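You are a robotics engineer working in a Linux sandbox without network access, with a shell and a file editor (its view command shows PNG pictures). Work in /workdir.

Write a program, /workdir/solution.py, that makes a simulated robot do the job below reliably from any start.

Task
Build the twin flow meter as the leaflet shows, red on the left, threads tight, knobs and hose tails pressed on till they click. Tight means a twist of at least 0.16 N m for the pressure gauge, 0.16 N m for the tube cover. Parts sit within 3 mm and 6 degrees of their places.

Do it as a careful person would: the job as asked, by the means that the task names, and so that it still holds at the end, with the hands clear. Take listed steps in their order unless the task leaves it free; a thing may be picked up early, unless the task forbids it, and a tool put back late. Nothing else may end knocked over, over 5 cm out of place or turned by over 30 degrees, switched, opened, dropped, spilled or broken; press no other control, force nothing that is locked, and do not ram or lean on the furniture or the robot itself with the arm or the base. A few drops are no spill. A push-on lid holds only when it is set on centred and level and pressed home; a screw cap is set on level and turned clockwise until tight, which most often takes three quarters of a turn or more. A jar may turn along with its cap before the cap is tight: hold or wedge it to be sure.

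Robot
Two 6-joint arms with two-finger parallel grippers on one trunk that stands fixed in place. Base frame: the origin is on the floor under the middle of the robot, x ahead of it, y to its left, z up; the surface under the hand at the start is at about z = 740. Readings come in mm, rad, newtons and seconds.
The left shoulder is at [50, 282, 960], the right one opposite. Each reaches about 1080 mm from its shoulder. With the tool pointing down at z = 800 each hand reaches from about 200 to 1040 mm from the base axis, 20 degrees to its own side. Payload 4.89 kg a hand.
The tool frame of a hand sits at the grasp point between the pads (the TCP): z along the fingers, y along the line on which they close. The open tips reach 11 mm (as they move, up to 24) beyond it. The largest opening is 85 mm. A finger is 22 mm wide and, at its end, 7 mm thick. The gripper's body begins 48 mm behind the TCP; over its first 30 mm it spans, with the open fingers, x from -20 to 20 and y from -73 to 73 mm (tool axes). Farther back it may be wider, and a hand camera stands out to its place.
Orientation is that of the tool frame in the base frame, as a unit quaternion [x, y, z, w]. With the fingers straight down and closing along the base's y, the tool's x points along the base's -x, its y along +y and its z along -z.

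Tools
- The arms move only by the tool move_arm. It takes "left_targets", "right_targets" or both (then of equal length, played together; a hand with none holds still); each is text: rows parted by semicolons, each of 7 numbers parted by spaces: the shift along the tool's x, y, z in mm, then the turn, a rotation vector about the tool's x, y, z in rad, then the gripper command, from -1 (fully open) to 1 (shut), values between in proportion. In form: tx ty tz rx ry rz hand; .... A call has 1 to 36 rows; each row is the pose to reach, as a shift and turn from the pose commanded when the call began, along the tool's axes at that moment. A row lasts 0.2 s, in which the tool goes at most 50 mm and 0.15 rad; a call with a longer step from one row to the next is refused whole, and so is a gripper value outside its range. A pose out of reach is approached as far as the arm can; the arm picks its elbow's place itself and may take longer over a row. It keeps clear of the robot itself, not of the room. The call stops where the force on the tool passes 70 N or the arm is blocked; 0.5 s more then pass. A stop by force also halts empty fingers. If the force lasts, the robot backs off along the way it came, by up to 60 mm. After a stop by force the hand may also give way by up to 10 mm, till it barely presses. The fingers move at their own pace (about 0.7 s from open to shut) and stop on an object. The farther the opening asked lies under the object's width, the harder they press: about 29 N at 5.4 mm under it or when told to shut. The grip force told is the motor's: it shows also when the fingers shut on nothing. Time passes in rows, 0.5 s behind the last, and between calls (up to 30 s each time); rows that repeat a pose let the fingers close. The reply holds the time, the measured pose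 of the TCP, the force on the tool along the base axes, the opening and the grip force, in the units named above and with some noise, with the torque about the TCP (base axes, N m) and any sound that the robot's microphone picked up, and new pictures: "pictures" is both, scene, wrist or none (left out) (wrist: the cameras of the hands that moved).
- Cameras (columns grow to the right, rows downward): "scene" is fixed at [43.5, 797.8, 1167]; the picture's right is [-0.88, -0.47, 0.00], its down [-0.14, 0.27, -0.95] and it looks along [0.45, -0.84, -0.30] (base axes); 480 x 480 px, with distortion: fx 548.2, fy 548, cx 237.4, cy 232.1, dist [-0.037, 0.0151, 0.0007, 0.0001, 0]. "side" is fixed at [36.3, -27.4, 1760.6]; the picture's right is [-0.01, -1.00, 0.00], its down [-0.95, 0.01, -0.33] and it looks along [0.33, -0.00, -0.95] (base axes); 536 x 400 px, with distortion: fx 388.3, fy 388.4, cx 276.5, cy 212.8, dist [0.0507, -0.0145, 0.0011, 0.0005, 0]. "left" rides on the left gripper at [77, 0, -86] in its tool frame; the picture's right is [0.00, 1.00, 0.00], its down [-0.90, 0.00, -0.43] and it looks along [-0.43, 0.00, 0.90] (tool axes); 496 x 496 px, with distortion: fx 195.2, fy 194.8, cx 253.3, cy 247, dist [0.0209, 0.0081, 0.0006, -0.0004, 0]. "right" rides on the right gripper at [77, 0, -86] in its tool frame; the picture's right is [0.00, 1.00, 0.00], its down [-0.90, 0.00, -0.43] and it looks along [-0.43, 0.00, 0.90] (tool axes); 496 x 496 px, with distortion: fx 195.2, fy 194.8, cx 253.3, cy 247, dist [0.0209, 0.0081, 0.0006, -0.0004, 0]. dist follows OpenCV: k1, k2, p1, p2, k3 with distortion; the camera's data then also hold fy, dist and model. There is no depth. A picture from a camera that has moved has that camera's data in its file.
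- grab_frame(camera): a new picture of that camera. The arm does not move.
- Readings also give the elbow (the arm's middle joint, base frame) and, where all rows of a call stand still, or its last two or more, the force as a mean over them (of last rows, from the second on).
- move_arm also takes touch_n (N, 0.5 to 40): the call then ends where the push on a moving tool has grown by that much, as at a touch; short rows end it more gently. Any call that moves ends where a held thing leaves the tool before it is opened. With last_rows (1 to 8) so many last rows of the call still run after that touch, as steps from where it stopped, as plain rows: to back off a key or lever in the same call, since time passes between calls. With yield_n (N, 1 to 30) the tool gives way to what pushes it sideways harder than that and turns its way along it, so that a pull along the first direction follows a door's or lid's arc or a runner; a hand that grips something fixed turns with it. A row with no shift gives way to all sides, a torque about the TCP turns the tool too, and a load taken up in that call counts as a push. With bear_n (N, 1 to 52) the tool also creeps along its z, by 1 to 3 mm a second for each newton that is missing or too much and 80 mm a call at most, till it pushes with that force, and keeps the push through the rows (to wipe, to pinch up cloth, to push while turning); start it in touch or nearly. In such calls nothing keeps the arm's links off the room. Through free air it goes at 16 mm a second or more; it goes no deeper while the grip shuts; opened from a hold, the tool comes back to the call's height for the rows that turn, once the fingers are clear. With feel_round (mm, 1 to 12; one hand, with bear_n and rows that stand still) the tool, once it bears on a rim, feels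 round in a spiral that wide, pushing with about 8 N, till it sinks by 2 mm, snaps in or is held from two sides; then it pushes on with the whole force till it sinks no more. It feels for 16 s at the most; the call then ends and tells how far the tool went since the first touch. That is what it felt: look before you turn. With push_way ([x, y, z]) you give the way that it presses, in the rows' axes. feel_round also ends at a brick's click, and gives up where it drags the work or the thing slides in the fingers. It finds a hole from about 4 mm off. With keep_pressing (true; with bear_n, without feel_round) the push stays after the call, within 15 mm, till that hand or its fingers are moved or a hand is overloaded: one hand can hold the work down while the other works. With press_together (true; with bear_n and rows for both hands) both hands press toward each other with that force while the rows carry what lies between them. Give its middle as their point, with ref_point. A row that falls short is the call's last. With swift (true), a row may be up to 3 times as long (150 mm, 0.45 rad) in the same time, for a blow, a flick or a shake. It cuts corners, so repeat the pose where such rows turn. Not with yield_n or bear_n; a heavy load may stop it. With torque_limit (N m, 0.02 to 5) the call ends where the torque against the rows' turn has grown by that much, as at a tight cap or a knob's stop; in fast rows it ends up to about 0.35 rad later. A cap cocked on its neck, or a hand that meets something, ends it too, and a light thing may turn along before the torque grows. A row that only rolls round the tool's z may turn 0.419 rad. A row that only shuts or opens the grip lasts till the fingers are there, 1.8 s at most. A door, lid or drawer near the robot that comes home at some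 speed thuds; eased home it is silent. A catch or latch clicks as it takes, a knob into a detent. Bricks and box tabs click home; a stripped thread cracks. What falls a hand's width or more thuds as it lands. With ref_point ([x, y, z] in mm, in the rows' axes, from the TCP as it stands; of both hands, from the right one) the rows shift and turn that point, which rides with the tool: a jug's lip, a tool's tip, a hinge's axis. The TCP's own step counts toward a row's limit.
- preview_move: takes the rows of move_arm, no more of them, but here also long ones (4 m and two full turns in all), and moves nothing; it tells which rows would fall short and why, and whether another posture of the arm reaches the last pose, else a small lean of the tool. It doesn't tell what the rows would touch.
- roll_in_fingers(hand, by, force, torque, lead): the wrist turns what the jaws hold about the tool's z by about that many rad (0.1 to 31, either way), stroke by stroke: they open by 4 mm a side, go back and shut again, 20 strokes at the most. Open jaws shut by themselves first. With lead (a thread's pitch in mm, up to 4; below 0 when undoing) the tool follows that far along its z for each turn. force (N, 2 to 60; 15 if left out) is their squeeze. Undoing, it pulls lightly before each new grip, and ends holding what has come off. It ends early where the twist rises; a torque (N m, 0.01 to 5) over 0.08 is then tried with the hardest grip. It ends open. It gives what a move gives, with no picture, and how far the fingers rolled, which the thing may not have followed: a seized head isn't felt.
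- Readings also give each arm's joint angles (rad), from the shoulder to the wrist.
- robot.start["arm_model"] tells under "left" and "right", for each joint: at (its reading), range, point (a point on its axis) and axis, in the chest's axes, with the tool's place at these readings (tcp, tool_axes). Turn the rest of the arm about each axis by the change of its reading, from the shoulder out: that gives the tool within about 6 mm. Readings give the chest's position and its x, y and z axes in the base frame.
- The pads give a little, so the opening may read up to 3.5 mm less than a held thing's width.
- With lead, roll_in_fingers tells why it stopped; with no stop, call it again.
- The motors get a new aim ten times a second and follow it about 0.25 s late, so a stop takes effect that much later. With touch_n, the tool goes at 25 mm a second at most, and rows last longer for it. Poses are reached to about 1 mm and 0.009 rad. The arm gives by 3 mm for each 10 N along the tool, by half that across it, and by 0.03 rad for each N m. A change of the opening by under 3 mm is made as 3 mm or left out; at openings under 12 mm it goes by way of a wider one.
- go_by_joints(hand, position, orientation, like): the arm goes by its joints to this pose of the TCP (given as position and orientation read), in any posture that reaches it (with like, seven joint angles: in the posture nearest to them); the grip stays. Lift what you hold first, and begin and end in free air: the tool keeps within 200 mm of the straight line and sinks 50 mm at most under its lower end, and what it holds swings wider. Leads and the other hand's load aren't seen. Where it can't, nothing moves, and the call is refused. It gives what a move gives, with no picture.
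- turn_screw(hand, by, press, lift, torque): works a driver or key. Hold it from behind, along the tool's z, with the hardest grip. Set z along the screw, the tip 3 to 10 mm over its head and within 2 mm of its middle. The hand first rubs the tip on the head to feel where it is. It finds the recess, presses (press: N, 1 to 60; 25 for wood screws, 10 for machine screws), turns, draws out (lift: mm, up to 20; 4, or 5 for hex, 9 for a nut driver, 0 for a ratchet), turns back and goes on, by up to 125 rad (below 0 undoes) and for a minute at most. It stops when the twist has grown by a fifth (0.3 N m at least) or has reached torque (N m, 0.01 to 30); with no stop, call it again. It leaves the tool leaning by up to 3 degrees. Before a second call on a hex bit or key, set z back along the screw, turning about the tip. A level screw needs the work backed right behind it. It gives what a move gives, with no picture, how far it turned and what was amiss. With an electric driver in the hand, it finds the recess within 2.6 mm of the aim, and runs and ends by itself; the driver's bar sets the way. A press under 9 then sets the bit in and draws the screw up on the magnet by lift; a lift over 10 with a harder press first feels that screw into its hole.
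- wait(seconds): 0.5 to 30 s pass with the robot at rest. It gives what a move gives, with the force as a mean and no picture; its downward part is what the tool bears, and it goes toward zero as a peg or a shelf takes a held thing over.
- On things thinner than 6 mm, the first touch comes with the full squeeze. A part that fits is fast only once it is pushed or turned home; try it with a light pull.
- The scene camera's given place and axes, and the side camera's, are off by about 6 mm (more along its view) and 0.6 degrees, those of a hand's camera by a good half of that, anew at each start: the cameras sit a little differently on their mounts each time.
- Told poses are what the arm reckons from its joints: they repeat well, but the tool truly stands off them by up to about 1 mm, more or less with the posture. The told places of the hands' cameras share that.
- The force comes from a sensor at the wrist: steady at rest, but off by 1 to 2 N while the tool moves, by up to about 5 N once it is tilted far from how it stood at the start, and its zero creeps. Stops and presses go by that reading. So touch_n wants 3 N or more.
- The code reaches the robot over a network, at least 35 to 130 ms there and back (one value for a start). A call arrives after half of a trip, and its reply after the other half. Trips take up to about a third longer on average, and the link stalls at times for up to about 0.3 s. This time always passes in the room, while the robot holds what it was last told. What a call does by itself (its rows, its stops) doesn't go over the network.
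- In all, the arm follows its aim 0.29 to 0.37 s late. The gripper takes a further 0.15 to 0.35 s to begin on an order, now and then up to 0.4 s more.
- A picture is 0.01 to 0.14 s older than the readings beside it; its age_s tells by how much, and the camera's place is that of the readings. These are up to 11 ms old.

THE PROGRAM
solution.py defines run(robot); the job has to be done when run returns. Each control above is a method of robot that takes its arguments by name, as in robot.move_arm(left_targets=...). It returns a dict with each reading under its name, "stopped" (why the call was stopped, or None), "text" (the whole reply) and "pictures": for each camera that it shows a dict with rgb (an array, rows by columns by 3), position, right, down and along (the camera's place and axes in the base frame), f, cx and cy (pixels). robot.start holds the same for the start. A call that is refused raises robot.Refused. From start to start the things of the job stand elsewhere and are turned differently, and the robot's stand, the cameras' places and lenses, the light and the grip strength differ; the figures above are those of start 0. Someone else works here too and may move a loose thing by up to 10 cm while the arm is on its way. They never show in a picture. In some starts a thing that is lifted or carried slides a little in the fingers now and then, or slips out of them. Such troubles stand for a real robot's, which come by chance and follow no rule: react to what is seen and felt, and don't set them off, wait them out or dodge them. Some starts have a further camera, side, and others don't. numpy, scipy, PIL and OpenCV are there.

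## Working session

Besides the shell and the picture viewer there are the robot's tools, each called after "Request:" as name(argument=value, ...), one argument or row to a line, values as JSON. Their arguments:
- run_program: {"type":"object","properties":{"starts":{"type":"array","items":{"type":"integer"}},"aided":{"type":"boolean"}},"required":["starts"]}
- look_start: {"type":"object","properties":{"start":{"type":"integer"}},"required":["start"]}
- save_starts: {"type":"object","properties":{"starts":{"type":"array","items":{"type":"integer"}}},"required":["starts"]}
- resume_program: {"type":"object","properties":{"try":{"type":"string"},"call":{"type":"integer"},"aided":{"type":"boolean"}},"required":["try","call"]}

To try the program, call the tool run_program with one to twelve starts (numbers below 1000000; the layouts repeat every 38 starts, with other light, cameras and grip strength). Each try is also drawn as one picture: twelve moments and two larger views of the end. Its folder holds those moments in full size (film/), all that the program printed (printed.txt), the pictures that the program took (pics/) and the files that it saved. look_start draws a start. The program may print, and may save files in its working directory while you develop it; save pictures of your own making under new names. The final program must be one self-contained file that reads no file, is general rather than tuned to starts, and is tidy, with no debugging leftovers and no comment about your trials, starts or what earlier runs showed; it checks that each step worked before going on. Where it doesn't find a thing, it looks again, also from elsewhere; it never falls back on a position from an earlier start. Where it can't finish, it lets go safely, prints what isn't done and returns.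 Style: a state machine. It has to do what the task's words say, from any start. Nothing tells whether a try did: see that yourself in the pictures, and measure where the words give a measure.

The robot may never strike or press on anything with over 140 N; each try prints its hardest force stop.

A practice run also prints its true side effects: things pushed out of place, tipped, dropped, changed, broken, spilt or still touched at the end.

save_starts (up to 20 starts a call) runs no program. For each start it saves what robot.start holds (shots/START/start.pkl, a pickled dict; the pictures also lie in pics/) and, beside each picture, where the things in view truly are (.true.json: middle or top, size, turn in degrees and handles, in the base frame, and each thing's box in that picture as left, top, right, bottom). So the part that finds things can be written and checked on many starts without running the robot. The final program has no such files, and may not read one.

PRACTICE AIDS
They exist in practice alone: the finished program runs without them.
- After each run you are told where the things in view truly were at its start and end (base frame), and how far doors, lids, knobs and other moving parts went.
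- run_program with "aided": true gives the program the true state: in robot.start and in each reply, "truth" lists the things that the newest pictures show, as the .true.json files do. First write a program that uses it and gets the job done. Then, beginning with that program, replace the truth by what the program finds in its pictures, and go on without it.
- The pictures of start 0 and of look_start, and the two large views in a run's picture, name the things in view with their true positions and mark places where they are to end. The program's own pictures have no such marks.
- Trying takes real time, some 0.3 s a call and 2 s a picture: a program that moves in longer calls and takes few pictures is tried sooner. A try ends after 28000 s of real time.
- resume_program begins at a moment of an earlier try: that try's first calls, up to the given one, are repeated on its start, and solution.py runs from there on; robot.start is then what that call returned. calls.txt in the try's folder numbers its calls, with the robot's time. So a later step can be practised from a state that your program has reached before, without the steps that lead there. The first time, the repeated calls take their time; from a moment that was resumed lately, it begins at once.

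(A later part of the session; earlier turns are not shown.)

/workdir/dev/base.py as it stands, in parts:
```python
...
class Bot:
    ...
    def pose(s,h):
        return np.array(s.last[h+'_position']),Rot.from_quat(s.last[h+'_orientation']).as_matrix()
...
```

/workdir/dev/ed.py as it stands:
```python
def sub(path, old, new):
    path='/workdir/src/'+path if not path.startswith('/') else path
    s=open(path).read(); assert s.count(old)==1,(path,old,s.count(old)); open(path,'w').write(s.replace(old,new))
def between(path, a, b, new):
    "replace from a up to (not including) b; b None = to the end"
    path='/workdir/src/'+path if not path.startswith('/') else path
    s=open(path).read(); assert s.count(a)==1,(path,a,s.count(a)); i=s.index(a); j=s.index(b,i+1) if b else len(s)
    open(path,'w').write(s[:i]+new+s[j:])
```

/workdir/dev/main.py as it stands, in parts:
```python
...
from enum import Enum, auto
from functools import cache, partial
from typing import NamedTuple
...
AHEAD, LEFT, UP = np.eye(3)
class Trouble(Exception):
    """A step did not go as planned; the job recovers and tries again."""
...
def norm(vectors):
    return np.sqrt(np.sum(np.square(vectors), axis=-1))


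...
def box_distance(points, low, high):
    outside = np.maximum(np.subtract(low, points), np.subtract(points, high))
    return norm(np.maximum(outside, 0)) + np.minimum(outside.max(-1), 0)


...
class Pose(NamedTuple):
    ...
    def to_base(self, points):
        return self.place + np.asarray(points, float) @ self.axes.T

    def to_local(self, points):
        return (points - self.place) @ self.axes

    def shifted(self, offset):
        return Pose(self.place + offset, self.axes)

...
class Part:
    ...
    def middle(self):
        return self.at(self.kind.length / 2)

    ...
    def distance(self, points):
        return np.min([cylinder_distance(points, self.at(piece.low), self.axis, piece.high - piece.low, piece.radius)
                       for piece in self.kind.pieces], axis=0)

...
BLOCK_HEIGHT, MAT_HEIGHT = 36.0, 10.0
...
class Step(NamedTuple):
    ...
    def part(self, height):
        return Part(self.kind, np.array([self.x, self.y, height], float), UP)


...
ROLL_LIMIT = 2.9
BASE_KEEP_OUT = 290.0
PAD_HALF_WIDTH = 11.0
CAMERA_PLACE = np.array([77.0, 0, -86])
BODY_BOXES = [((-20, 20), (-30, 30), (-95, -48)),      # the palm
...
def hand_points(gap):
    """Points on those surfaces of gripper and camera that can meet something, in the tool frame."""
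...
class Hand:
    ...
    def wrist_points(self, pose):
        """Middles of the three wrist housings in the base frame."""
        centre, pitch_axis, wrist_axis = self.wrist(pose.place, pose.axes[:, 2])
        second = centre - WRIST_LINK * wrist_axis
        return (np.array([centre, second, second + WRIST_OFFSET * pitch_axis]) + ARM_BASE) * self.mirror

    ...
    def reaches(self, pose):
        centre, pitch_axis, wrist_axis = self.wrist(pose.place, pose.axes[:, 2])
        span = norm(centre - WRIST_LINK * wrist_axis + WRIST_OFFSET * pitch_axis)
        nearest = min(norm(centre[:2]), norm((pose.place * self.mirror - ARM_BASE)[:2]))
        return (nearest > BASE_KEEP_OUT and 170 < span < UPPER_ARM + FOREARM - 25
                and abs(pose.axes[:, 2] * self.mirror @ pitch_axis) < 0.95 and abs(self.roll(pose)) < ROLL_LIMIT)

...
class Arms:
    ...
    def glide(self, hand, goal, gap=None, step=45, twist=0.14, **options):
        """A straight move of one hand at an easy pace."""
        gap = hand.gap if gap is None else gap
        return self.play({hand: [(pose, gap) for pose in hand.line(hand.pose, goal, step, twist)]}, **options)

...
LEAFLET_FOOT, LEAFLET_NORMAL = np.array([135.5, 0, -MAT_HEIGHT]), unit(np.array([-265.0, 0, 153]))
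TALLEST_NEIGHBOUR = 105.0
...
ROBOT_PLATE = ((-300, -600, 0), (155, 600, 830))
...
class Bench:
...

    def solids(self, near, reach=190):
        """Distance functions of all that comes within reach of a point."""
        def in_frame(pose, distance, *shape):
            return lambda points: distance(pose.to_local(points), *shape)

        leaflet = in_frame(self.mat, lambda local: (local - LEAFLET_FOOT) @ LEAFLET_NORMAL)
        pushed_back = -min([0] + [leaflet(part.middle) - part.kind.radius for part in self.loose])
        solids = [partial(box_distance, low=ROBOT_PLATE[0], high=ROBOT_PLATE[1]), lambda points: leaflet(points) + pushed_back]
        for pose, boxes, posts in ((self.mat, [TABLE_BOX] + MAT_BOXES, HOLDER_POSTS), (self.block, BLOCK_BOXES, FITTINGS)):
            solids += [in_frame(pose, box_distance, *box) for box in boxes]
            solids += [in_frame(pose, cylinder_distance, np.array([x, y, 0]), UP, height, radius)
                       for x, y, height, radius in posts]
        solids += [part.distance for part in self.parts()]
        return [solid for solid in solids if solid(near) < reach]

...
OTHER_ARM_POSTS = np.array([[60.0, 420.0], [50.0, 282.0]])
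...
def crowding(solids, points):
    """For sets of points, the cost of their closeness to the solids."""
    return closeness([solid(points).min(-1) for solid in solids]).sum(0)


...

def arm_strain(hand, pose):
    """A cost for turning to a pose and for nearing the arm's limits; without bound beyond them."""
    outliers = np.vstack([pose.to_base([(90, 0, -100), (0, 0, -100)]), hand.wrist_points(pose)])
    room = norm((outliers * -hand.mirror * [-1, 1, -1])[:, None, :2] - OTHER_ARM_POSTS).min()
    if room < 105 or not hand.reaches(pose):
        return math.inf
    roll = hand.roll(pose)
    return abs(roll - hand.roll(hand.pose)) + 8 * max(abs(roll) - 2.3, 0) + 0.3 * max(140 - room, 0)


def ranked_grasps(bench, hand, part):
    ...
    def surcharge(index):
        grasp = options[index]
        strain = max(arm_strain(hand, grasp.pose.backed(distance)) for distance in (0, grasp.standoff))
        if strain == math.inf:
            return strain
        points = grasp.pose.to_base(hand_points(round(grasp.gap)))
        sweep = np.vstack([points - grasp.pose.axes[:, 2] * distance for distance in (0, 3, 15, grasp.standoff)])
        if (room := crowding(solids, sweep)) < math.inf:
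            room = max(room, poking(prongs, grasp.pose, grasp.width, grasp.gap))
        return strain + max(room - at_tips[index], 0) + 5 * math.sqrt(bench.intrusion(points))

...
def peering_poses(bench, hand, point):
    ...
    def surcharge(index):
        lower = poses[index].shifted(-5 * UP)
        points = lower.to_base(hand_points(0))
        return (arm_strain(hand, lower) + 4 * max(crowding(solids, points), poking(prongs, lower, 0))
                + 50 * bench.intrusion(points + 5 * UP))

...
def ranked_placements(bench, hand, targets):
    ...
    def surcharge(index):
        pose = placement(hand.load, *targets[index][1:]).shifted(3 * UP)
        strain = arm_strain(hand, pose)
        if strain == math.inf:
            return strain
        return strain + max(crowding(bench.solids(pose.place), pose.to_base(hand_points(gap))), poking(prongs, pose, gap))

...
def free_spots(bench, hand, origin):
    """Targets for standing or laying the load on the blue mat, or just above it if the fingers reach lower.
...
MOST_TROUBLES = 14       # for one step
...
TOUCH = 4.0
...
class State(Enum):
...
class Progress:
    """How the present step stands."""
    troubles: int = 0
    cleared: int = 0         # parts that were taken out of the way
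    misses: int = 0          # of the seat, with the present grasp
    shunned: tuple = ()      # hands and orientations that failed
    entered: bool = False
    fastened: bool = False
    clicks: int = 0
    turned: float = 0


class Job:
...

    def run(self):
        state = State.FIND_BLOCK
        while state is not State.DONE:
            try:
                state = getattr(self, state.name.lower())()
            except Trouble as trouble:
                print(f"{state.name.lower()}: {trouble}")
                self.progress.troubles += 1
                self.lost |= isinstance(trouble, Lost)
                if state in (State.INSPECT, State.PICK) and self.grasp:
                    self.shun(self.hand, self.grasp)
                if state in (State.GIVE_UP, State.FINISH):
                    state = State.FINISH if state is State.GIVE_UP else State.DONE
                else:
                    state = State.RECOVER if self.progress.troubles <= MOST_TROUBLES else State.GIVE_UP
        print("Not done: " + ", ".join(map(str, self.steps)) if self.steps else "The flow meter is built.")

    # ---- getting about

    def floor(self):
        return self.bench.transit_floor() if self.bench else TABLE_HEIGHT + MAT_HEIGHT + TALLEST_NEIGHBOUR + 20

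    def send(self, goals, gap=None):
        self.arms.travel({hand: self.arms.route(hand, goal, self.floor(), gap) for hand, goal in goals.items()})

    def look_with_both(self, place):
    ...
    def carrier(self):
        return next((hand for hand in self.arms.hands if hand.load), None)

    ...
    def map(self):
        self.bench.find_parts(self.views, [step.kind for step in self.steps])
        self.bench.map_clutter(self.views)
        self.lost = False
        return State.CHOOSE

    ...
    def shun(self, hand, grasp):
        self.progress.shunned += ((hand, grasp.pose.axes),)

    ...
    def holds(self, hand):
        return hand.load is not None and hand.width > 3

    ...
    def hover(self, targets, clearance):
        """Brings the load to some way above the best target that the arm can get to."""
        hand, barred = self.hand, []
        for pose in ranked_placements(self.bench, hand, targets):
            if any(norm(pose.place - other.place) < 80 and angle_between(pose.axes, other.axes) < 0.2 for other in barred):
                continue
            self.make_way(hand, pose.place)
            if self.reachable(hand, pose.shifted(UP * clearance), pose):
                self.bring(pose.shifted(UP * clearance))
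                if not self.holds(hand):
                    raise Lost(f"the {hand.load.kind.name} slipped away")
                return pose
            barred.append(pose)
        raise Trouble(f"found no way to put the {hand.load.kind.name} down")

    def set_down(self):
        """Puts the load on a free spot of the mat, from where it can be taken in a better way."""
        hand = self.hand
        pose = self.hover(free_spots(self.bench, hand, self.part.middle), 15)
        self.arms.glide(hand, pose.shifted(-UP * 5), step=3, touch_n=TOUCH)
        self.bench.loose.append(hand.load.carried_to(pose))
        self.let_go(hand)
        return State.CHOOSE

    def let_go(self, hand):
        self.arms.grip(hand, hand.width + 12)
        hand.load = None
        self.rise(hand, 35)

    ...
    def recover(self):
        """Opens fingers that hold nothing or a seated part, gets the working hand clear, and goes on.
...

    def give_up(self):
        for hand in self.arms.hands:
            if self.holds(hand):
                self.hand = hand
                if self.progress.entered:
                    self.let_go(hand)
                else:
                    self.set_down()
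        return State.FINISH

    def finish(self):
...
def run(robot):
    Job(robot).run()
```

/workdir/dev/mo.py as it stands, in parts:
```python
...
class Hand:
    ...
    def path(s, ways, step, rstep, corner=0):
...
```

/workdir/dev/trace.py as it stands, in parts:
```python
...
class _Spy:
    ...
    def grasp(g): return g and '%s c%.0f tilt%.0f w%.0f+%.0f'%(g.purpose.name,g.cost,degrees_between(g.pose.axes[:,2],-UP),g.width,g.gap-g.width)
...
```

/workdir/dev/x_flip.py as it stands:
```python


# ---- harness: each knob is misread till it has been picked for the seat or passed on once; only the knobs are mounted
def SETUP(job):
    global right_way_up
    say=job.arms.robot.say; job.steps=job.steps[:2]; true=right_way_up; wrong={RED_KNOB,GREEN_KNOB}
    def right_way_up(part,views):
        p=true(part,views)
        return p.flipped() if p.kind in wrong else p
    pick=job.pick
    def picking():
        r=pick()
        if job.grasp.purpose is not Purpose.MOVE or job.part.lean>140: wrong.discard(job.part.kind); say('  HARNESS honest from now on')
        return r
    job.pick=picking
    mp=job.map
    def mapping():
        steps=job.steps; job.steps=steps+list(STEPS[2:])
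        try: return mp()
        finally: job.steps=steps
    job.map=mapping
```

View /workdir/runs/026_start271/film.png

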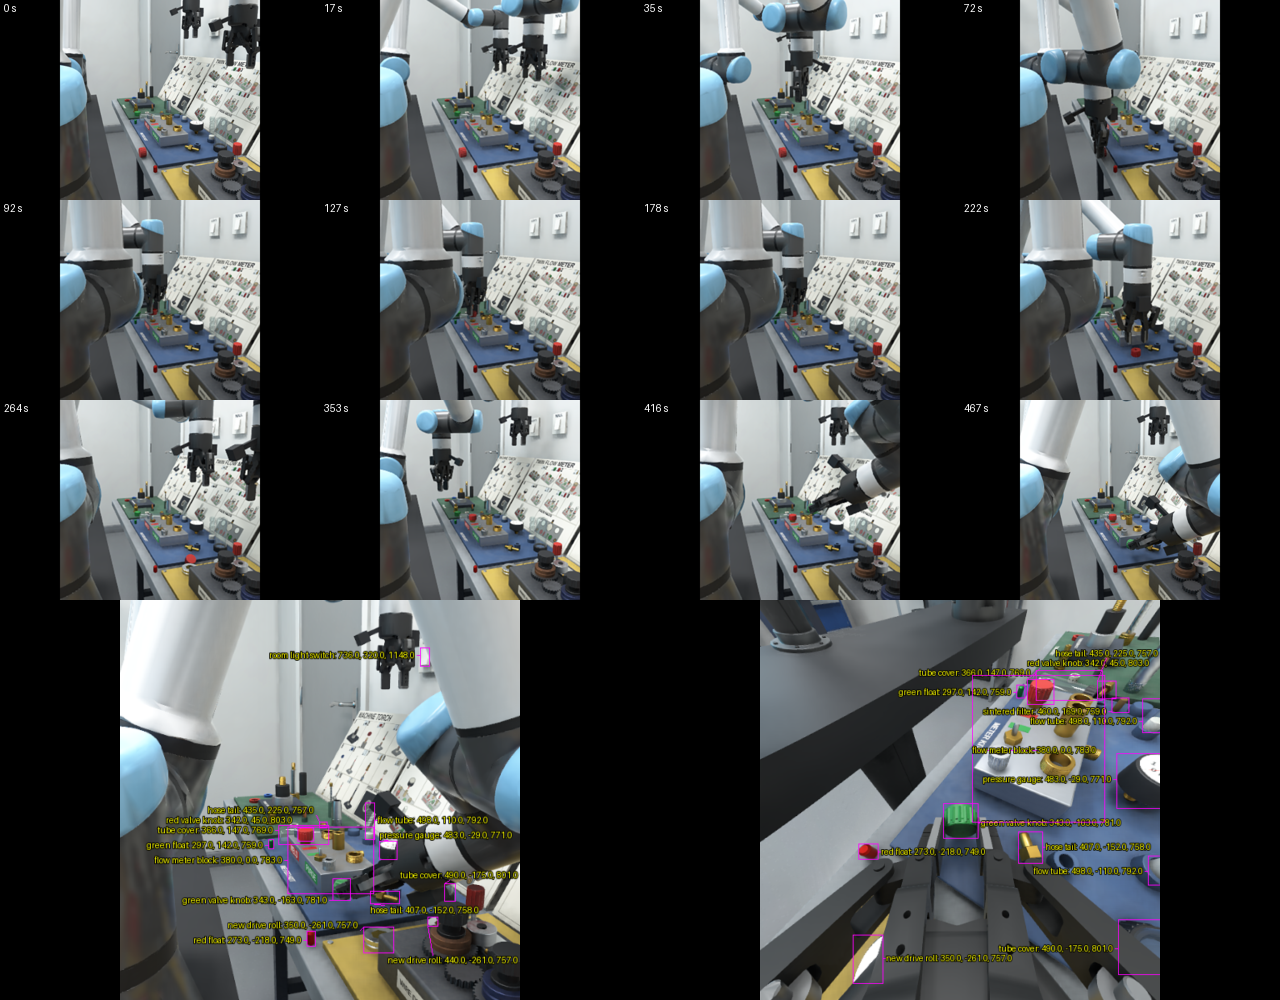

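```bash
cd /workdir; export OMP_NUM_THREADS=1 OPENBLAS_NUM_THREADS=1; cat > /tmp/e.py <<'E'
import sys; sys.path.insert(0,'dev')
from ed import *
sub('c_arms.py','BASE_KEEP_OUT = 290.0\n','BASE_KEEP_OUT = 290.0\nHOUSING_RADIUS = 55.0\n')
sub('f_bench.py','''    def solids(self, near, reach=190):
        """Distance functions of all that comes within reach of a point."""
        def in_frame(pose, distance, *shape):
            return lambda points: distance(pose.to_local(points), *shape)

        leaflet = in_frame(self.mat, lambda local: (local - LEAFLET_FOOT) @ LEAFLET_NORMAL)
        pushed_back = -min([0] + [leaflet(part.middle) - part.kind.radius for part in self.loose])
        solids = [partial(box_distance, low=ROBOT_PLATE[0], high=ROBOT_PLATE[1]), lambda points: leaflet(points) + pushed_back]
''','''    def leaflet_distance(self, points):
        return (self.mat.to_local(points) - LEAFLET_FOOT) @ LEAFLET_NORMAL

    def headroom(self, points, sides=-700):
        """Distance to the space over the mats in which things can stand, from that far to either side of the middle."""
        local = self.mat.to_local(points)
        local[..., 1] = abs(local[..., 1])
        return box_distance(local, (-100, sides, -MAT_HEIGHT), (330, 700, TALLEST_NEIGHBOUR))

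    def solids(self, near, reach=190):
        """Distance functions of all that comes within reach of a point."""
        def in_frame(pose, distance, *shape):
            return lambda points: distance(pose.to_local(points), *shape)

        pushed_back = -min([0] + [self.leaflet_distance(part.middle) - part.kind.radius for part in self.loose])
        solids = [lambda points: box_distance(points, *ROBOT_PLATE), lambda points: self.leaflet_distance(points) + pushed_back]
''')
sub('a_geometry.py','from functools import cache, partial','from functools import cache')
sub('g_grasps.py','''def arm_strain(hand, pose):
    """A cost for turning to a pose and for nearing the arm's limits; without bound beyond them."""
    outliers = np.vstack([pose.to_base([(90, 0, -100), (0, 0, -100)]), hand.wrist_points(pose)])
    room = norm((outliers * -hand.mirror * [-1, 1, -1])[:, None, :2] - OTHER_ARM_POSTS).min()
    if room < 105 or not hand.reaches(pose):
        return math.inf
''','''def arm_strain(bench, hand, pose):
    """A cost for turning to a pose and for nearing the arm's limits; without bound beyond them or if the wrist would hit."""
    housings = hand.wrist_points(pose)
    outliers = np.vstack([pose.to_base([(90, 0, -100), (0, 0, -100)]), housings])
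    room = norm((outliers * -hand.mirror * [-1, 1, -1])[:, None, :2] - OTHER_ARM_POSTS).min()
    wrist_room = min(bench.headroom(housings).min(), bench.leaflet_distance(housings).min())
    if room < 105 or wrist_room < HOUSING_RADIUS or not hand.reaches(pose):
        return math.inf
''')
sub('g_grasps.py','arm_strain(hand, grasp.pose.backed','arm_strain(bench, hand, grasp.pose.backed')
sub('g_grasps.py','arm_strain(hand, lower)','arm_strain(bench, hand, lower)')
sub('g_grasps.py','''        strain = arm_strain(hand, pose)
        if strain == math.inf:
            return strain
        return strain''','''        strain, points = arm_strain(bench, hand, pose), pose.to_base(hand_points(gap))
        if strain == math.inf or bench.headroom(points, sides=230).min() < 0:
            return math.inf
        return strain''')
sub('g_grasps.py','crowding(bench.solids(pose.place), pose.to_base(hand_points(gap)))','crowding(bench.solids(pose.place), points)')
sub('h_job.py','arm_strain(hand, pose)','arm_strain(self.bench, hand, pose)')
sub('h_job.py','''    shunned: tuple = ()      # hands and orientations that failed
''','''    shunned: tuple = ()      # hands and orientations that failed
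    barred: tuple = ()       # poses that were tried for putting a part down
''')
sub('h_job.py','hand, barred = self.hand, []','hand, barred = self.hand, list(self.progress.barred)')
sub('h_job.py','''        pose = self.hover(free_spots(self.bench, hand, self.part.middle), 15)
        self.arms.glide(hand, pose.shifted(-UP * 5)''','''        pose = self.hover(free_spots(self.bench, hand, self.part.middle), TALLEST_NEIGHBOUR)
        self.progress.barred += (pose,)
        if self.arms.glide(hand, pose.shifted(UP * 10), step=5, touch_n=2 * TOUCH):
            raise Trouble("the hand met something on the way down")
        self.arms.glide(hand, pose.shifted(-UP * 5)''')
between('h_job.py','    def run(self):','    # ---- getting about','''    def run(self):
        state = State.FIND_BLOCK
        while state is not State.DONE:
            try:
                state = getattr(self, state.name.lower())()
            except Trouble as trouble:
                print(f"{state.name.lower()}: {trouble}")
                state = self.after_trouble(state, trouble)
        print("Not done: " + ", ".join(map(str, self.steps)) if self.steps else "The flow meter is built.")

    def after_trouble(self, state, trouble):
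        self.progress.troubles += 1
        self.lost |= isinstance(trouble, Lost)
        if state in (State.INSPECT, State.PICK) and self.grasp:
            self.shun(self.hand, self.grasp)
        if state is State.FINISH:
            return State.DONE
        if self.progress.troubles <= MOST_TROUBLES:
            return State.RECOVER
        return State.GIVE_UP if self.progress.troubles <= 2 * MOST_TROUBLES else State.FINISH

''')
sub('h_job.py','''    def give_up(self):
        for hand in self.arms.hands:
            if self.holds(hand):
                self.hand = hand
                if self.progress.entered:
                    self.let_go(hand)
                else:
                    self.set_down()
        return State.FINISH
''','''    def give_up(self):
        """Leaves a held part in its seat or on the mat."""
        self.recover()
        if self.carrier():
            self.set_down()
        return State.FINISH
''')
E
python3 /tmp/e.py; bash dev/build.sh; grep -n "arm_strain(" dev/*.py | grep -v main.py; sed -n '/def carry_on/,$p' src/h_job.py
```

```text
dev/t_rank.py:16:    print(h.name,g.purpose.name,'c%.0f'%g.cost,'t%.0f'%degrees_between(g.pose.axes[:,2],-UP),'w%.0f+%.0f'%(g.width,g.gap-g.width),'cam',g.pose.axes[:,0].round(1),'gaps',np.sort(gaps)[:4].round(1),'poke %.1f'%min(hand_distance(g.pose,gap,prongs).min() for gap in (g.width,g.gap)),'intr %.0f'%(5*b.intrusion(pts)**.5),'strain %.0f'%arm_strain(h,g.pose))
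dev/t_why.py:23:        print(g.purpose.name,'c%.0f tips%.0f'%(g.cost,at_tips[i]),'t%.0f'%degrees_between(g.pose.axes[:,2],-UP),'w%.0f+%.0f'%(g.width,g.gap-g.width),'cam',g.pose.axes[:,0].round(1),'sweep %.1f at'%gaps.min(),w.round(0),'poke',[(round(p.min(),1),b.block.to_local(prongs[p.argmin()]).round(0).tolist(),g.pose.to_local(prongs[p.argmin()]).round(0).tolist()) for p in pk],'strain',[round(arm_strain(h,g.pose),1) for h in job.arms.hands])
dev/x_drop.py:24:                if all(arm_strain(hand,pose.shifted(UP*80+way*d))<10 for d in (-90,0,90)): break
dev/x_drop.py:50:                    if arm_strain(hand,p)<math.inf: job.bring(p); views.append(arms.look(hand))
    def carry_on(self):
        """The state that follows from where the step's part is: in its seat, in a hand or on the bench."""
        if self.progress.entered:
            return State.CHECK
        if not self.carrier():
            return State.CHOOSE
        self.hand = self.carrier()
        load = self.hand.load
        fits = load.kind is self.step.kind and degrees_between(load.axis, -UP) < load.kind.most_lean + 1
        return State.SEAT if fits and self.progress.misses < MOST_MISSES else State.SET_DOWN

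    def recover(self):
        """Opens fingers that hold nothing or a seated part, gets the working hand clear, and goes on.

        A part that has slipped away above its seat is looked for there first.
        """
        self.arms.wait(1)
        for hand in self.arms.hands:
            if self.progress.entered or not self.holds(hand):
                if hand.load and hand.load.kind is self.step.kind and not self.progress.entered and self.off_seat(hand) < 40:
                    self.note_entry()
                hand.load = None
                if hand.gap == 0:
                    self.arms.grip(hand, hand.width + 12)
        if self.hand:
            self.withdraw(self.hand)
        return State.FIND_BLOCK if self.lost else self.carry_on()

    def give_up(self):
        """Leaves a held part in its seat or on the mat."""
        self.recover()
        if self.carrier():
            self.set_down()
        return State.FINISH

    def finish(self):
        """Takes both hands away."""
        for hand in self.arms.hands if self.middle is not None else ():
            self.send({hand: Pose(np.array([self.middle[0] + 130, 450 * hand.side, 1020]), downward())})
        return State.DONE


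def run(robot):
    Job(robot).run()
```

```bash
cd /workdir; export OMP_NUM_THREADS=1 OPENBLAS_NUM_THREADS=1; cat > /tmp/e.py <<'E'
import sys; sys.path.insert(0,'dev')
from ed import *
sub('f_bench.py','''    def headroom(self, points, sides=-700):
        """Distance to the space over the mats in which things can stand, from that far to either side of the middle."""
''','''    def headroom(self, points, beyond=0):
        """Distance to the space in which things can stand on the mats, beyond so many mm to either side."""
''')
sub('f_bench.py','(-100, sides, -MAT','(-100, beyond, -MAT')
sub('g_grasps.py','sides=230','beyond=230')
sub('h_job.py','''        if self.carrier():
            self.set_down()
        return State.FINISH''','''        if self.carrier():
            self.hand = self.carrier()
            self.set_down()
        return State.FINISH''')
sub('/workdir/dev/t_rank.py','arm_strain(h,','arm_strain(b,h,')
sub('/workdir/dev/t_why.py','arm_strain(h,','arm_strain(b,h,')
E
python3 /tmp/e.py; bash dev/try.sh dev/x_flip.py; (cat /tmp/lay.txt | xargs -P1 -n5 python3 dev/t_choose.py > /tmp/choose_new2.txt 2>&1 &) ; sleep 2
```

```text
2140 dev/main.py
```

Request:
run_program(
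  starts=[271,287,291,296],
  aided=true,
)

```text
start 271: the program ran to its end; ended at 391 s after 228 calls; force stops 0; side effects: none; picture: runs/027_start271/film.png
truly, at the start (base frame, mm): sintered filter middle [460.0, 169.0, 759.0], turned 69.0 degrees; flow tube middle [498.0, 110.0, 792.0], turned -90.0 degrees; red float middle [273.0, -218.0, 749.0], turned 38.0 degrees; flow tube middle [498.0, -110.0, 792.0], turned -90.0 degrees; green float middle [297.0, 142.0, 759.0], turned 89.0 degrees; pressure gauge middle [483.0, -29.0, 771.0], turned -24.0 degrees; tube cover middle [366.0, 147.0, 769.0], turned 161.0 degrees; red valve knob middle [262.0, -124.0, 753.0], turned -88.0 degrees; hose tail middle [435.0, 225.0, 757.0], turned -90.0 degrees; tube cover middle [490.0, -175.0, 801.0], turned -90.0 degrees; green valve knob middle [330.0, 254.0, 759.0], turned 151.0 degrees; hose tail middle [407.0, -152.0, 758.0], turned -52.0 degrees; room light switch middle [736.0, 320.0, 1148.0], turned to 8.0 degrees (shut -8.0, open 8.0); light wall switch middle [736.0, 120.0, 1148.0], turned to 8.0 degrees (shut -8.0, open 8.0); new drive roll middle [440.0, -261.0, 757.0], turned -56.0 degrees; flow meter leaflet middle [642.0, 0.0, 873.0], turned -90.0 degrees
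truly, at the end (base frame, mm): sintered filter middle [460.0, 169.0, 759.0], turned 69.0 degrees; flow tube middle [498.0, 110.0, 792.0], turned -90.0 degrees; red float middle [273.0, -218.0, 749.0], turned 38.0 degrees; flow tube middle [498.0, -110.0, 792.0], turned -90.0 degrees; green float middle [297.0, 142.0, 759.0], turned 89.0 degrees; pressure gauge middle [483.0, -29.0, 771.0], turned -24.0 degrees; tube cover middle [366.0, 147.0, 769.0], turned 161.0 degrees; red valve knob middle [342.0, 45.0, 803.0], turned 91.0 degrees; hose tail middle [435.0, 225.0, 757.0], turned -90.0 degrees; tube cover middle [490.0, -175.0, 801.0], turned -90.0 degrees; green valve knob middle [342.0, -45.0, 803.0], turned 46.0 degrees; hose tail middle [407.0, -152.0, 758.0], turned -52.0 degrees; retaining knob middle [373.0, -457.0, 836.0], turned -90.0 degrees; retaining knob middle [373.0, -373.0, 836.0], turned -90.0 degrees; torch leaflet middle [642.0, 435.0, 873.0], turned -90.0 degrees; wire drive leaflet middle [642.0, -435.0, 873.0], turned -90.0 degrees
truly, parts that move: room light switch turns from -8 (shut) to 8 (open) degrees: 8 at the start, 8 to 8 on the way, 8 at the end; light wall switch turns from -8 (shut) to 8 (open) degrees: 8 at the start, 8 to 8 on the way, 8 at the end
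seat: the left red knob did not go in
seat: the left red knob did not go in
seat: the left red knob did not go in
seat: the left red knob did not go in
The flow meter is built.

start 287: the program ran to its end; ended at 274 s after 221 calls; force stops 0; side effects: none; picture: runs/027_start287/film.png
truly, at the start (base frame, mm): sintered filter middle [274.0, -205.0, 749.0], turned 176.0 degrees; flow tube middle [498.0, 10.0, 792.0], turned -90.0 degrees; red float middle [412.0, -244.0, 759.0], turned -133.0 degrees; flow tube middle [498.0, -210.0, 792.0], turned -90.0 degrees; green float middle [296.0, -33.0, 759.0], turned -18.0 degrees; pressure gauge middle [319.0, 56.0, 771.0], turned -165.0 degrees; tube cover middle [490.0, 75.0, 801.0], turned -90.0 degrees; red valve knob middle [337.0, -264.0, 759.0], turned -90.0 degrees; hose tail middle [392.0, 64.0, 758.0], turned 117.0 degrees; tube cover middle [490.0, -275.0, 801.0], turned -90.0 degrees; green valve knob middle [322.0, 120.0, 755.0], turned -126.0 degrees; hose tail middle [475.0, -138.0, 758.0], turned 8.0 degrees; wire drive leaflet middle [642.0, -535.0, 873.0], turned -90.0 degrees; retaining knob middle [373.0, -473.0, 836.0], turned -90.0 degrees; light wall switch middle [736.0, 20.0, 1148.0], turned to 8.0 degrees (shut -8.0, open 8.0); rusty drive roll middle [373.0, -473.0, 815.0], turned -90.0 degrees
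truly, at the end (base frame, mm): sintered filter middle [274.0, -205.0, 749.0], turned 176.0 degrees; flow tube middle [498.0, 10.0, 792.0], turned -90.0 degrees; red float middle [412.0, -244.0, 759.0], turned -133.0 degrees; flow tube middle [498.0, -210.0, 792.0], turned -90.0 degrees; green float middle [296.0, -33.0, 759.0], turned -18.0 degrees; pressure gauge middle [319.0, 56.0, 771.0], turned -165.0 degrees; tube cover middle [490.0, 75.0, 801.0], turned -90.0 degrees; red valve knob middle [342.0, -55.0, 803.0], turned 141.0 degrees; hose tail middle [392.0, 64.0, 758.0], turned 117.0 degrees; tube cover middle [490.0, -275.0, 801.0], turned -90.0 degrees; green valve knob middle [342.0, -145.0, 803.0], turned 6.0 degrees; hose tail middle [475.0, -138.0, 758.0], turned 8.0 degrees; retaining knob middle [373.0, -473.0, 836.0], turned -90.0 degrees; rusty drive roll middle [373.0, -473.0, 815.0], turned -90.0 degrees; retaining knob middle [373.0, -557.0, 836.0], turned -90.0 degrees; wire drive leaflet middle [642.0, -535.0, 873.0], turned -90.0 degrees
truly, parts that move: light wall switch turns from -8 (shut) to 8 (open) degrees: 8 at the start, 8 to 8 on the way, 8 at the end
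inspect: the red knob is not where it was
The flow meter is built.

start 291: the program ran to its end; ended at 224 s after 169 calls; force stops 0; side effects: none; picture: runs/027_start291/film.png
truly, at the start (base frame, mm): sintered filter middle [268.0, -146.0, 749.0], turned -94.0 degrees; flow tube middle [498.0, 110.0, 792.0], turned -90.0 degrees; red float middle [298.0, -214.0, 745.0], turned -174.0 degrees; flow tube middle [498.0, -110.0, 792.0], turned -90.0 degrees; green float middle [385.0, 130.0, 759.0], turned 74.0 degrees; pressure gauge middle [495.0, 0.0, 775.0], turned -90.0 degrees; tube cover middle [490.0, 175.0, 801.0], turned -90.0 degrees; red valve knob middle [383.0, -160.0, 759.0], turned -99.0 degrees; hose tail middle [430.0, 143.0, 775.0], turned -90.0 degrees; tube cover middle [458.0, -190.0, 768.0], turned 174.0 degrees; green valve knob middle [368.0, 199.0, 759.0], turned 78.0 degrees; hose tail middle [466.0, -61.0, 758.0], turned -57.0 degrees; wire drive leaflet middle [642.0, -435.0, 873.0], turned -90.0 degrees; flow meter leaflet middle [642.0, 0.0, 873.0], turned -90.0 degrees; push-on nozzle middle [480.0, 260.0, 780.0], turned -90.0 degrees; retaining knob middle [373.0, -373.0, 836.0], turned -90.0 degrees
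truly, at the end (base frame, mm): sintered filter middle [268.0, -146.0, 749.0], turned -94.0 degrees; flow tube middle [498.0, 110.0, 792.0], turned -90.0 degrees; red float middle [298.0, -214.0, 745.0], turned -174.0 degrees; flow tube middle [498.0, -110.0, 792.0], turned -90.0 degrees; green float middle [385.0, 130.0, 759.0], turned 74.0 degrees; pressure gauge middle [495.0, 0.0, 775.0], turned -90.0 degrees; tube cover middle [490.0, 175.0, 801.0], turned -90.0 degrees; red valve knob middle [342.0, 45.0, 803.0], turned -174.0 degrees; hose tail middle [430.0, 143.0, 775.0], turned -90.0 degrees; tube cover middle [458.0, -190.0, 768.0], turned 174.0 degrees; green valve knob middle [342.0, -45.0, 803.0], turned 39.0 degrees; hose tail middle [466.0, -61.0, 758.0], turned -57.0 degrees; retaining knob middle [373.0, -457.0, 836.0], turned -90.0 degrees; retaining knob middle [373.0, -373.0, 836.0], turned -90.0 degrees; torch leaflet middle [642.0, 435.0, 873.0], turned -90.0 degrees; wire drive leaflet middle [642.0, -435.0, 873.0], turned -90.0 degrees
The flow meter is built.

start 296: the program ran to its end; ended at 271 s after 193 calls; force stops 0; side effects: none; picture: runs/027_start296/film.png
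truly, at the start (base frame, mm): sintered filter middle [501.0, -161.0, 759.0], turned 68.0 degrees; flow tube middle [498.0, 10.0, 792.0], turned -90.0 degrees; red float middle [340.0, -248.0, 759.0], turned 31.0 degrees; flow tube middle [498.0, -210.0, 792.0], turned -90.0 degrees; green float middle [277.0, -35.0, 749.0], turned -22.0 degrees; pressure gauge middle [495.0, -100.0, 775.0], turned -90.0 degrees; tube cover middle [422.0, 92.0, 768.0], turned -58.0 degrees; red valve knob middle [287.0, -209.0, 759.0], turned 25.0 degrees; hose tail middle [485.0, -32.0, 758.0], turned -2.0 degrees; tube cover middle [490.0, -275.0, 801.0], turned -90.0 degrees; green valve knob middle [324.0, 66.0, 759.0], turned -61.0 degrees; hose tail middle [429.0, -301.0, 758.0], turned -121.0 degrees; light wall switch middle [736.0, 20.0, 1148.0], turned to 8.0 degrees (shut -8.0, open 8.0); wire drive leaflet middle [642.0, -535.0, 873.0], turned -90.0 degrees; room light switch middle [736.0, 220.0, 1148.0], turned to 8.0 degrees (shut -8.0, open 8.0); retaining knob middle [373.0, -473.0, 836.0], turned -90.0 degrees
truly, at the end (base frame, mm): sintered filter middle [501.0, -161.0, 759.0], turned 68.0 degrees; flow tube middle [498.0, 10.0, 792.0], turned -90.0 degrees; red float middle [340.0, -248.0, 759.0], turned 31.0 degrees; flow tube middle [498.0, -210.0, 792.0], turned -90.0 degrees; green float middle [277.0, -35.0, 749.0], turned -22.0 degrees; pressure gauge middle [495.0, -100.0, 775.0], turned -90.0 degrees; tube cover middle [422.0, 92.0, 768.0], turned -58.0 degrees; red valve knob middle [342.0, -55.0, 803.0], turned 100.0 degrees; hose tail middle [485.0, -32.0, 758.0], turned -2.0 degrees; tube cover middle [490.0, -275.0, 801.0], turned -90.0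 degrees; green valve knob middle [342.0, -145.0, 803.0], turned -22.0 degrees; hose tail middle [429.0, -301.0, 758.0], turned -121.0 degrees; retaining knob middle [373.0, -473.0, 836.0], turned -90.0 degrees; torch neck middle [450.0, 450.0, 805.0], turned -90.0 degrees; rusty drive roll middle [373.0, -473.0, 815.0], turned -90.0 degrees; neck sleeve middle [495.0, 510.0, 784.0], turned -90.0 degrees
truly, parts that move: light wall switch turns from -8 (shut) to 8 (open) degrees: 8 at the start, 8 to 8 on the way, 8 at the end; room light switch turns from -8 (shut) to 8 (open) degrees: 8 at the start, 8 to 8 on the way, 8 at the end
The flow meter is built.
```

```bash
cd /workdir; ls src dev; wc -l src/*.py; echo; cat /tmp/choose_new2.txt | head -60; pgrep -af t_choose
```

```text
dev:
__pycache__
ba.py
ba0.pkl
ba1.pkl
ba2.py
ba3.py
base.py
blk.py
build.sh
collect.py
data.py
ed.py
geo.py
layouts.py
lg.sh
loads.py
main.py
mo.py
moves.py
replay.py
resurvey.py
snap.py
strays.py
surveys.py
t_bore.py
t_cal.py
t_check.py
t_choose.py
t_close.py
t_clutter.py
t_find.py
t_find2.py
t_load.py
t_near.py
t_plan.py
t_poses.py
t_rank.py
t_seat.py
t_seated.py
t_sense.py
t_track.py
t_why.py
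tape.py
trace.py
try.sh
vis.py
vw.py
x_drop.py
x_flip.py
x_look.py
x_peer.py
x_port.py
x_resume.py
x_slip.py
x_yield.py

src:
a_geometry.py
b_kit.py
c_arms.py
d_views.py
e_parts.py
f_bench.py
g_grasps.py
h_job.py
   117 src/a_geometry.py
   181 src/b_kit.py
   252 src/c_arms.py
   256 src/d_views.py
   191 src/e_parts.py
   252 src/f_bench.py
   233 src/g_grasps.py
   658 src/h_job.py
  2140 total

024_start266 0 right hose tail MOVE c62 t0
024_start267 1 right hose tail PASS_ON c72 t15
024_start268 2 [clear tube cover 6 for 74]
024_start269 3 left hose tail PASS_ON c49 t0; [clear flow tube 5 for 88]; right hose tail MOVE c70 t0
024_start270 4 right hose tail MOVE c75 t15; [clear tube cover 25 for 131]; right tube cover MOVE c73 t40
024_start271 5 left red knob MOVE c53 t0; right hose tail PASS_ON c52 t0
024_start272 6 right hose tail PASS_ON c46 t0
024_start273 7 right hose tail MOVE c62 t0
024_start274 8 right green knob PASS_ON c46 t15; right hose tail MOVE c127 t0; filter MOVE c91 t40
024_start275 9 filter MOVE c146 t30
025_start276 10 right hose tail PASS_ON c72 t1; left red float MOVE c83 t0
025_start277 11 right hose tail MOVE c71 t0
025_start278 12 right hose tail PASS_ON c51 t0
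025_start279 13 
025_start280 14 right hose tail MOVE c73 t15; [clear tube cover 6 for 177]; filter MOVE c84 t0
025_start281 15 
025_start282 16 right green float SEAT c48 t10
025_start283 17 right green knob MOVE c53 t0; [clear tube cover 6 for 243]; right hose tail PASS_ON c58 t0
025_start284 18 right hose tail MOVE c72 t0
025_start285 19 right hose tail MOVE c73 t15
021_start20 20 left hose tail PASS_ON c55 t1; [clear flow tube 5 for 111]; right hose tail PASS_ON c83 t15; right tube cover PASS_ON c65 t15
022_start21 21 
021_start22 22 [clear tube cover 30 for 217]
014_start99 23 right hose tail PASS_ON c45 t0
019_start252 24 right hose tail MOVE c80 t15
019_start253 25 right hose tail PASS_ON c45 t0; left red float MOVE c101 t40
022_start26 26 
019_start255 27 [clear flow tube 5 for 71]; left hose tail PASS_ON c46 t0; [clear flow tube 5 for 100]; right hose tail MOVE c81 t0; [clear tube cover 31 for 132]; right green float MOVE c81 t0; right tube cover MOVE c79 t33
016_start180 28 [clear flow tube 5 for 72]
021_start29 29 [clear flow tube 5 for 84]; right green float MOVE c89 t0
016_start182 30 left hose tail MOVE c66 t15; [clear tube cover 5 for 72]
14512 xargs -P1 -n5 python3 dev/t_choose.py
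```

```bash
cd /workdir; head -60 /tmp/choose_new.txt
```

```text
024_start266 0 right hose tail MOVE c62 t0
024_start271 5 left red knob MOVE c53 t0; right hose tail PASS_ON c52 t0
024_start267 1 right hose tail PASS_ON c72 t15
024_start272 6 right hose tail PASS_ON c46 t0
024_start273 7 right hose tail MOVE c62 t0
024_start268 2 [clear tube cover 6 for 74]
024_start269 3 left hose tail PASS_ON c49 t0; [clear flow tube 5 for 88]; right hose tail MOVE c70 t0
024_start274 8 right green knob PASS_ON c46 t15; right hose tail MOVE c127 t0; filter MOVE c91 t40
024_start270 4 right hose tail MOVE c75 t15; [clear tube cover 25 for 131]; right tube cover MOVE c73 t40
024_start275 9 filter MOVE c146 t30
025_start276 10 right hose tail PASS_ON c72 t1; left red float MOVE c83 t0
025_start281 15 
025_start277 11 right hose tail MOVE c71 t0
025_start282 16 right green float SEAT c48 t10
025_start278 12 right hose tail PASS_ON c51 t0
025_start279 13 
025_start280 14 right hose tail MOVE c73 t15; [clear tube cover 6 for 177]; filter MOVE c84 t0
025_start283 17 right green knob MOVE c53 t0; [clear tube cover 6 for 243]; right hose tail PASS_ON c58 t0
025_start284 18 right hose tail MOVE c72 t0
021_start20 20 left hose tail PASS_ON c55 t1; [clear flow tube 5 for 111]; right hose tail PASS_ON c83 t15; right tube cover PASS_ON c65 t15
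025_start285 19 right hose tail MOVE c73 t15
022_start21 21 
019_start253 25 right hose tail PASS_ON c45 t0; left red float MOVE c101 t40
021_start22 22 [clear tube cover 30 for 217]
022_start26 26 
014_start99 23 right hose tail PASS_ON c45 t0
019_start252 24 right hose tail MOVE c80 t15
016_start182 30 left hose tail MOVE c66 t15; [clear tube cover 5 for 72]
019_start255 27 [clear flow tube 5 for 71]; left hose tail PASS_ON c46 t0; [clear flow tube 5 for 100]; right hose tail MOVE c81 t0; [clear tube cover 31 for 132]; right green float MOVE c81 t0; right tube cover MOVE c79 t33
019_start259 31 left hose tail MOVE c62 t15; [clear tube cover 95 for inf]; right hose tail MOVE c73 t0
017_start222 32 right hose tail PASS_ON c65 t15; filter MOVE c64 t0
016_start180 28 [clear flow tube 5 for 72]
021_start33 33 
021_start29 29 [clear flow tube 5 for 84]; right green float MOVE c89 t0
019_start263 35 [clear tube cover 28 for 96]
016_start186 34 right hose tail MOVE c65 t0; filter SEAT c52 t10
019_start264 36 left hose tail MOVE c70 t0; [clear tube cover 69 for 286]; right hose tail MOVE c72 t0
019_start265 37 left hose tail MOVE c71 t15; right hose tail MOVE c80 t15; right green float SEAT c61 t10
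```

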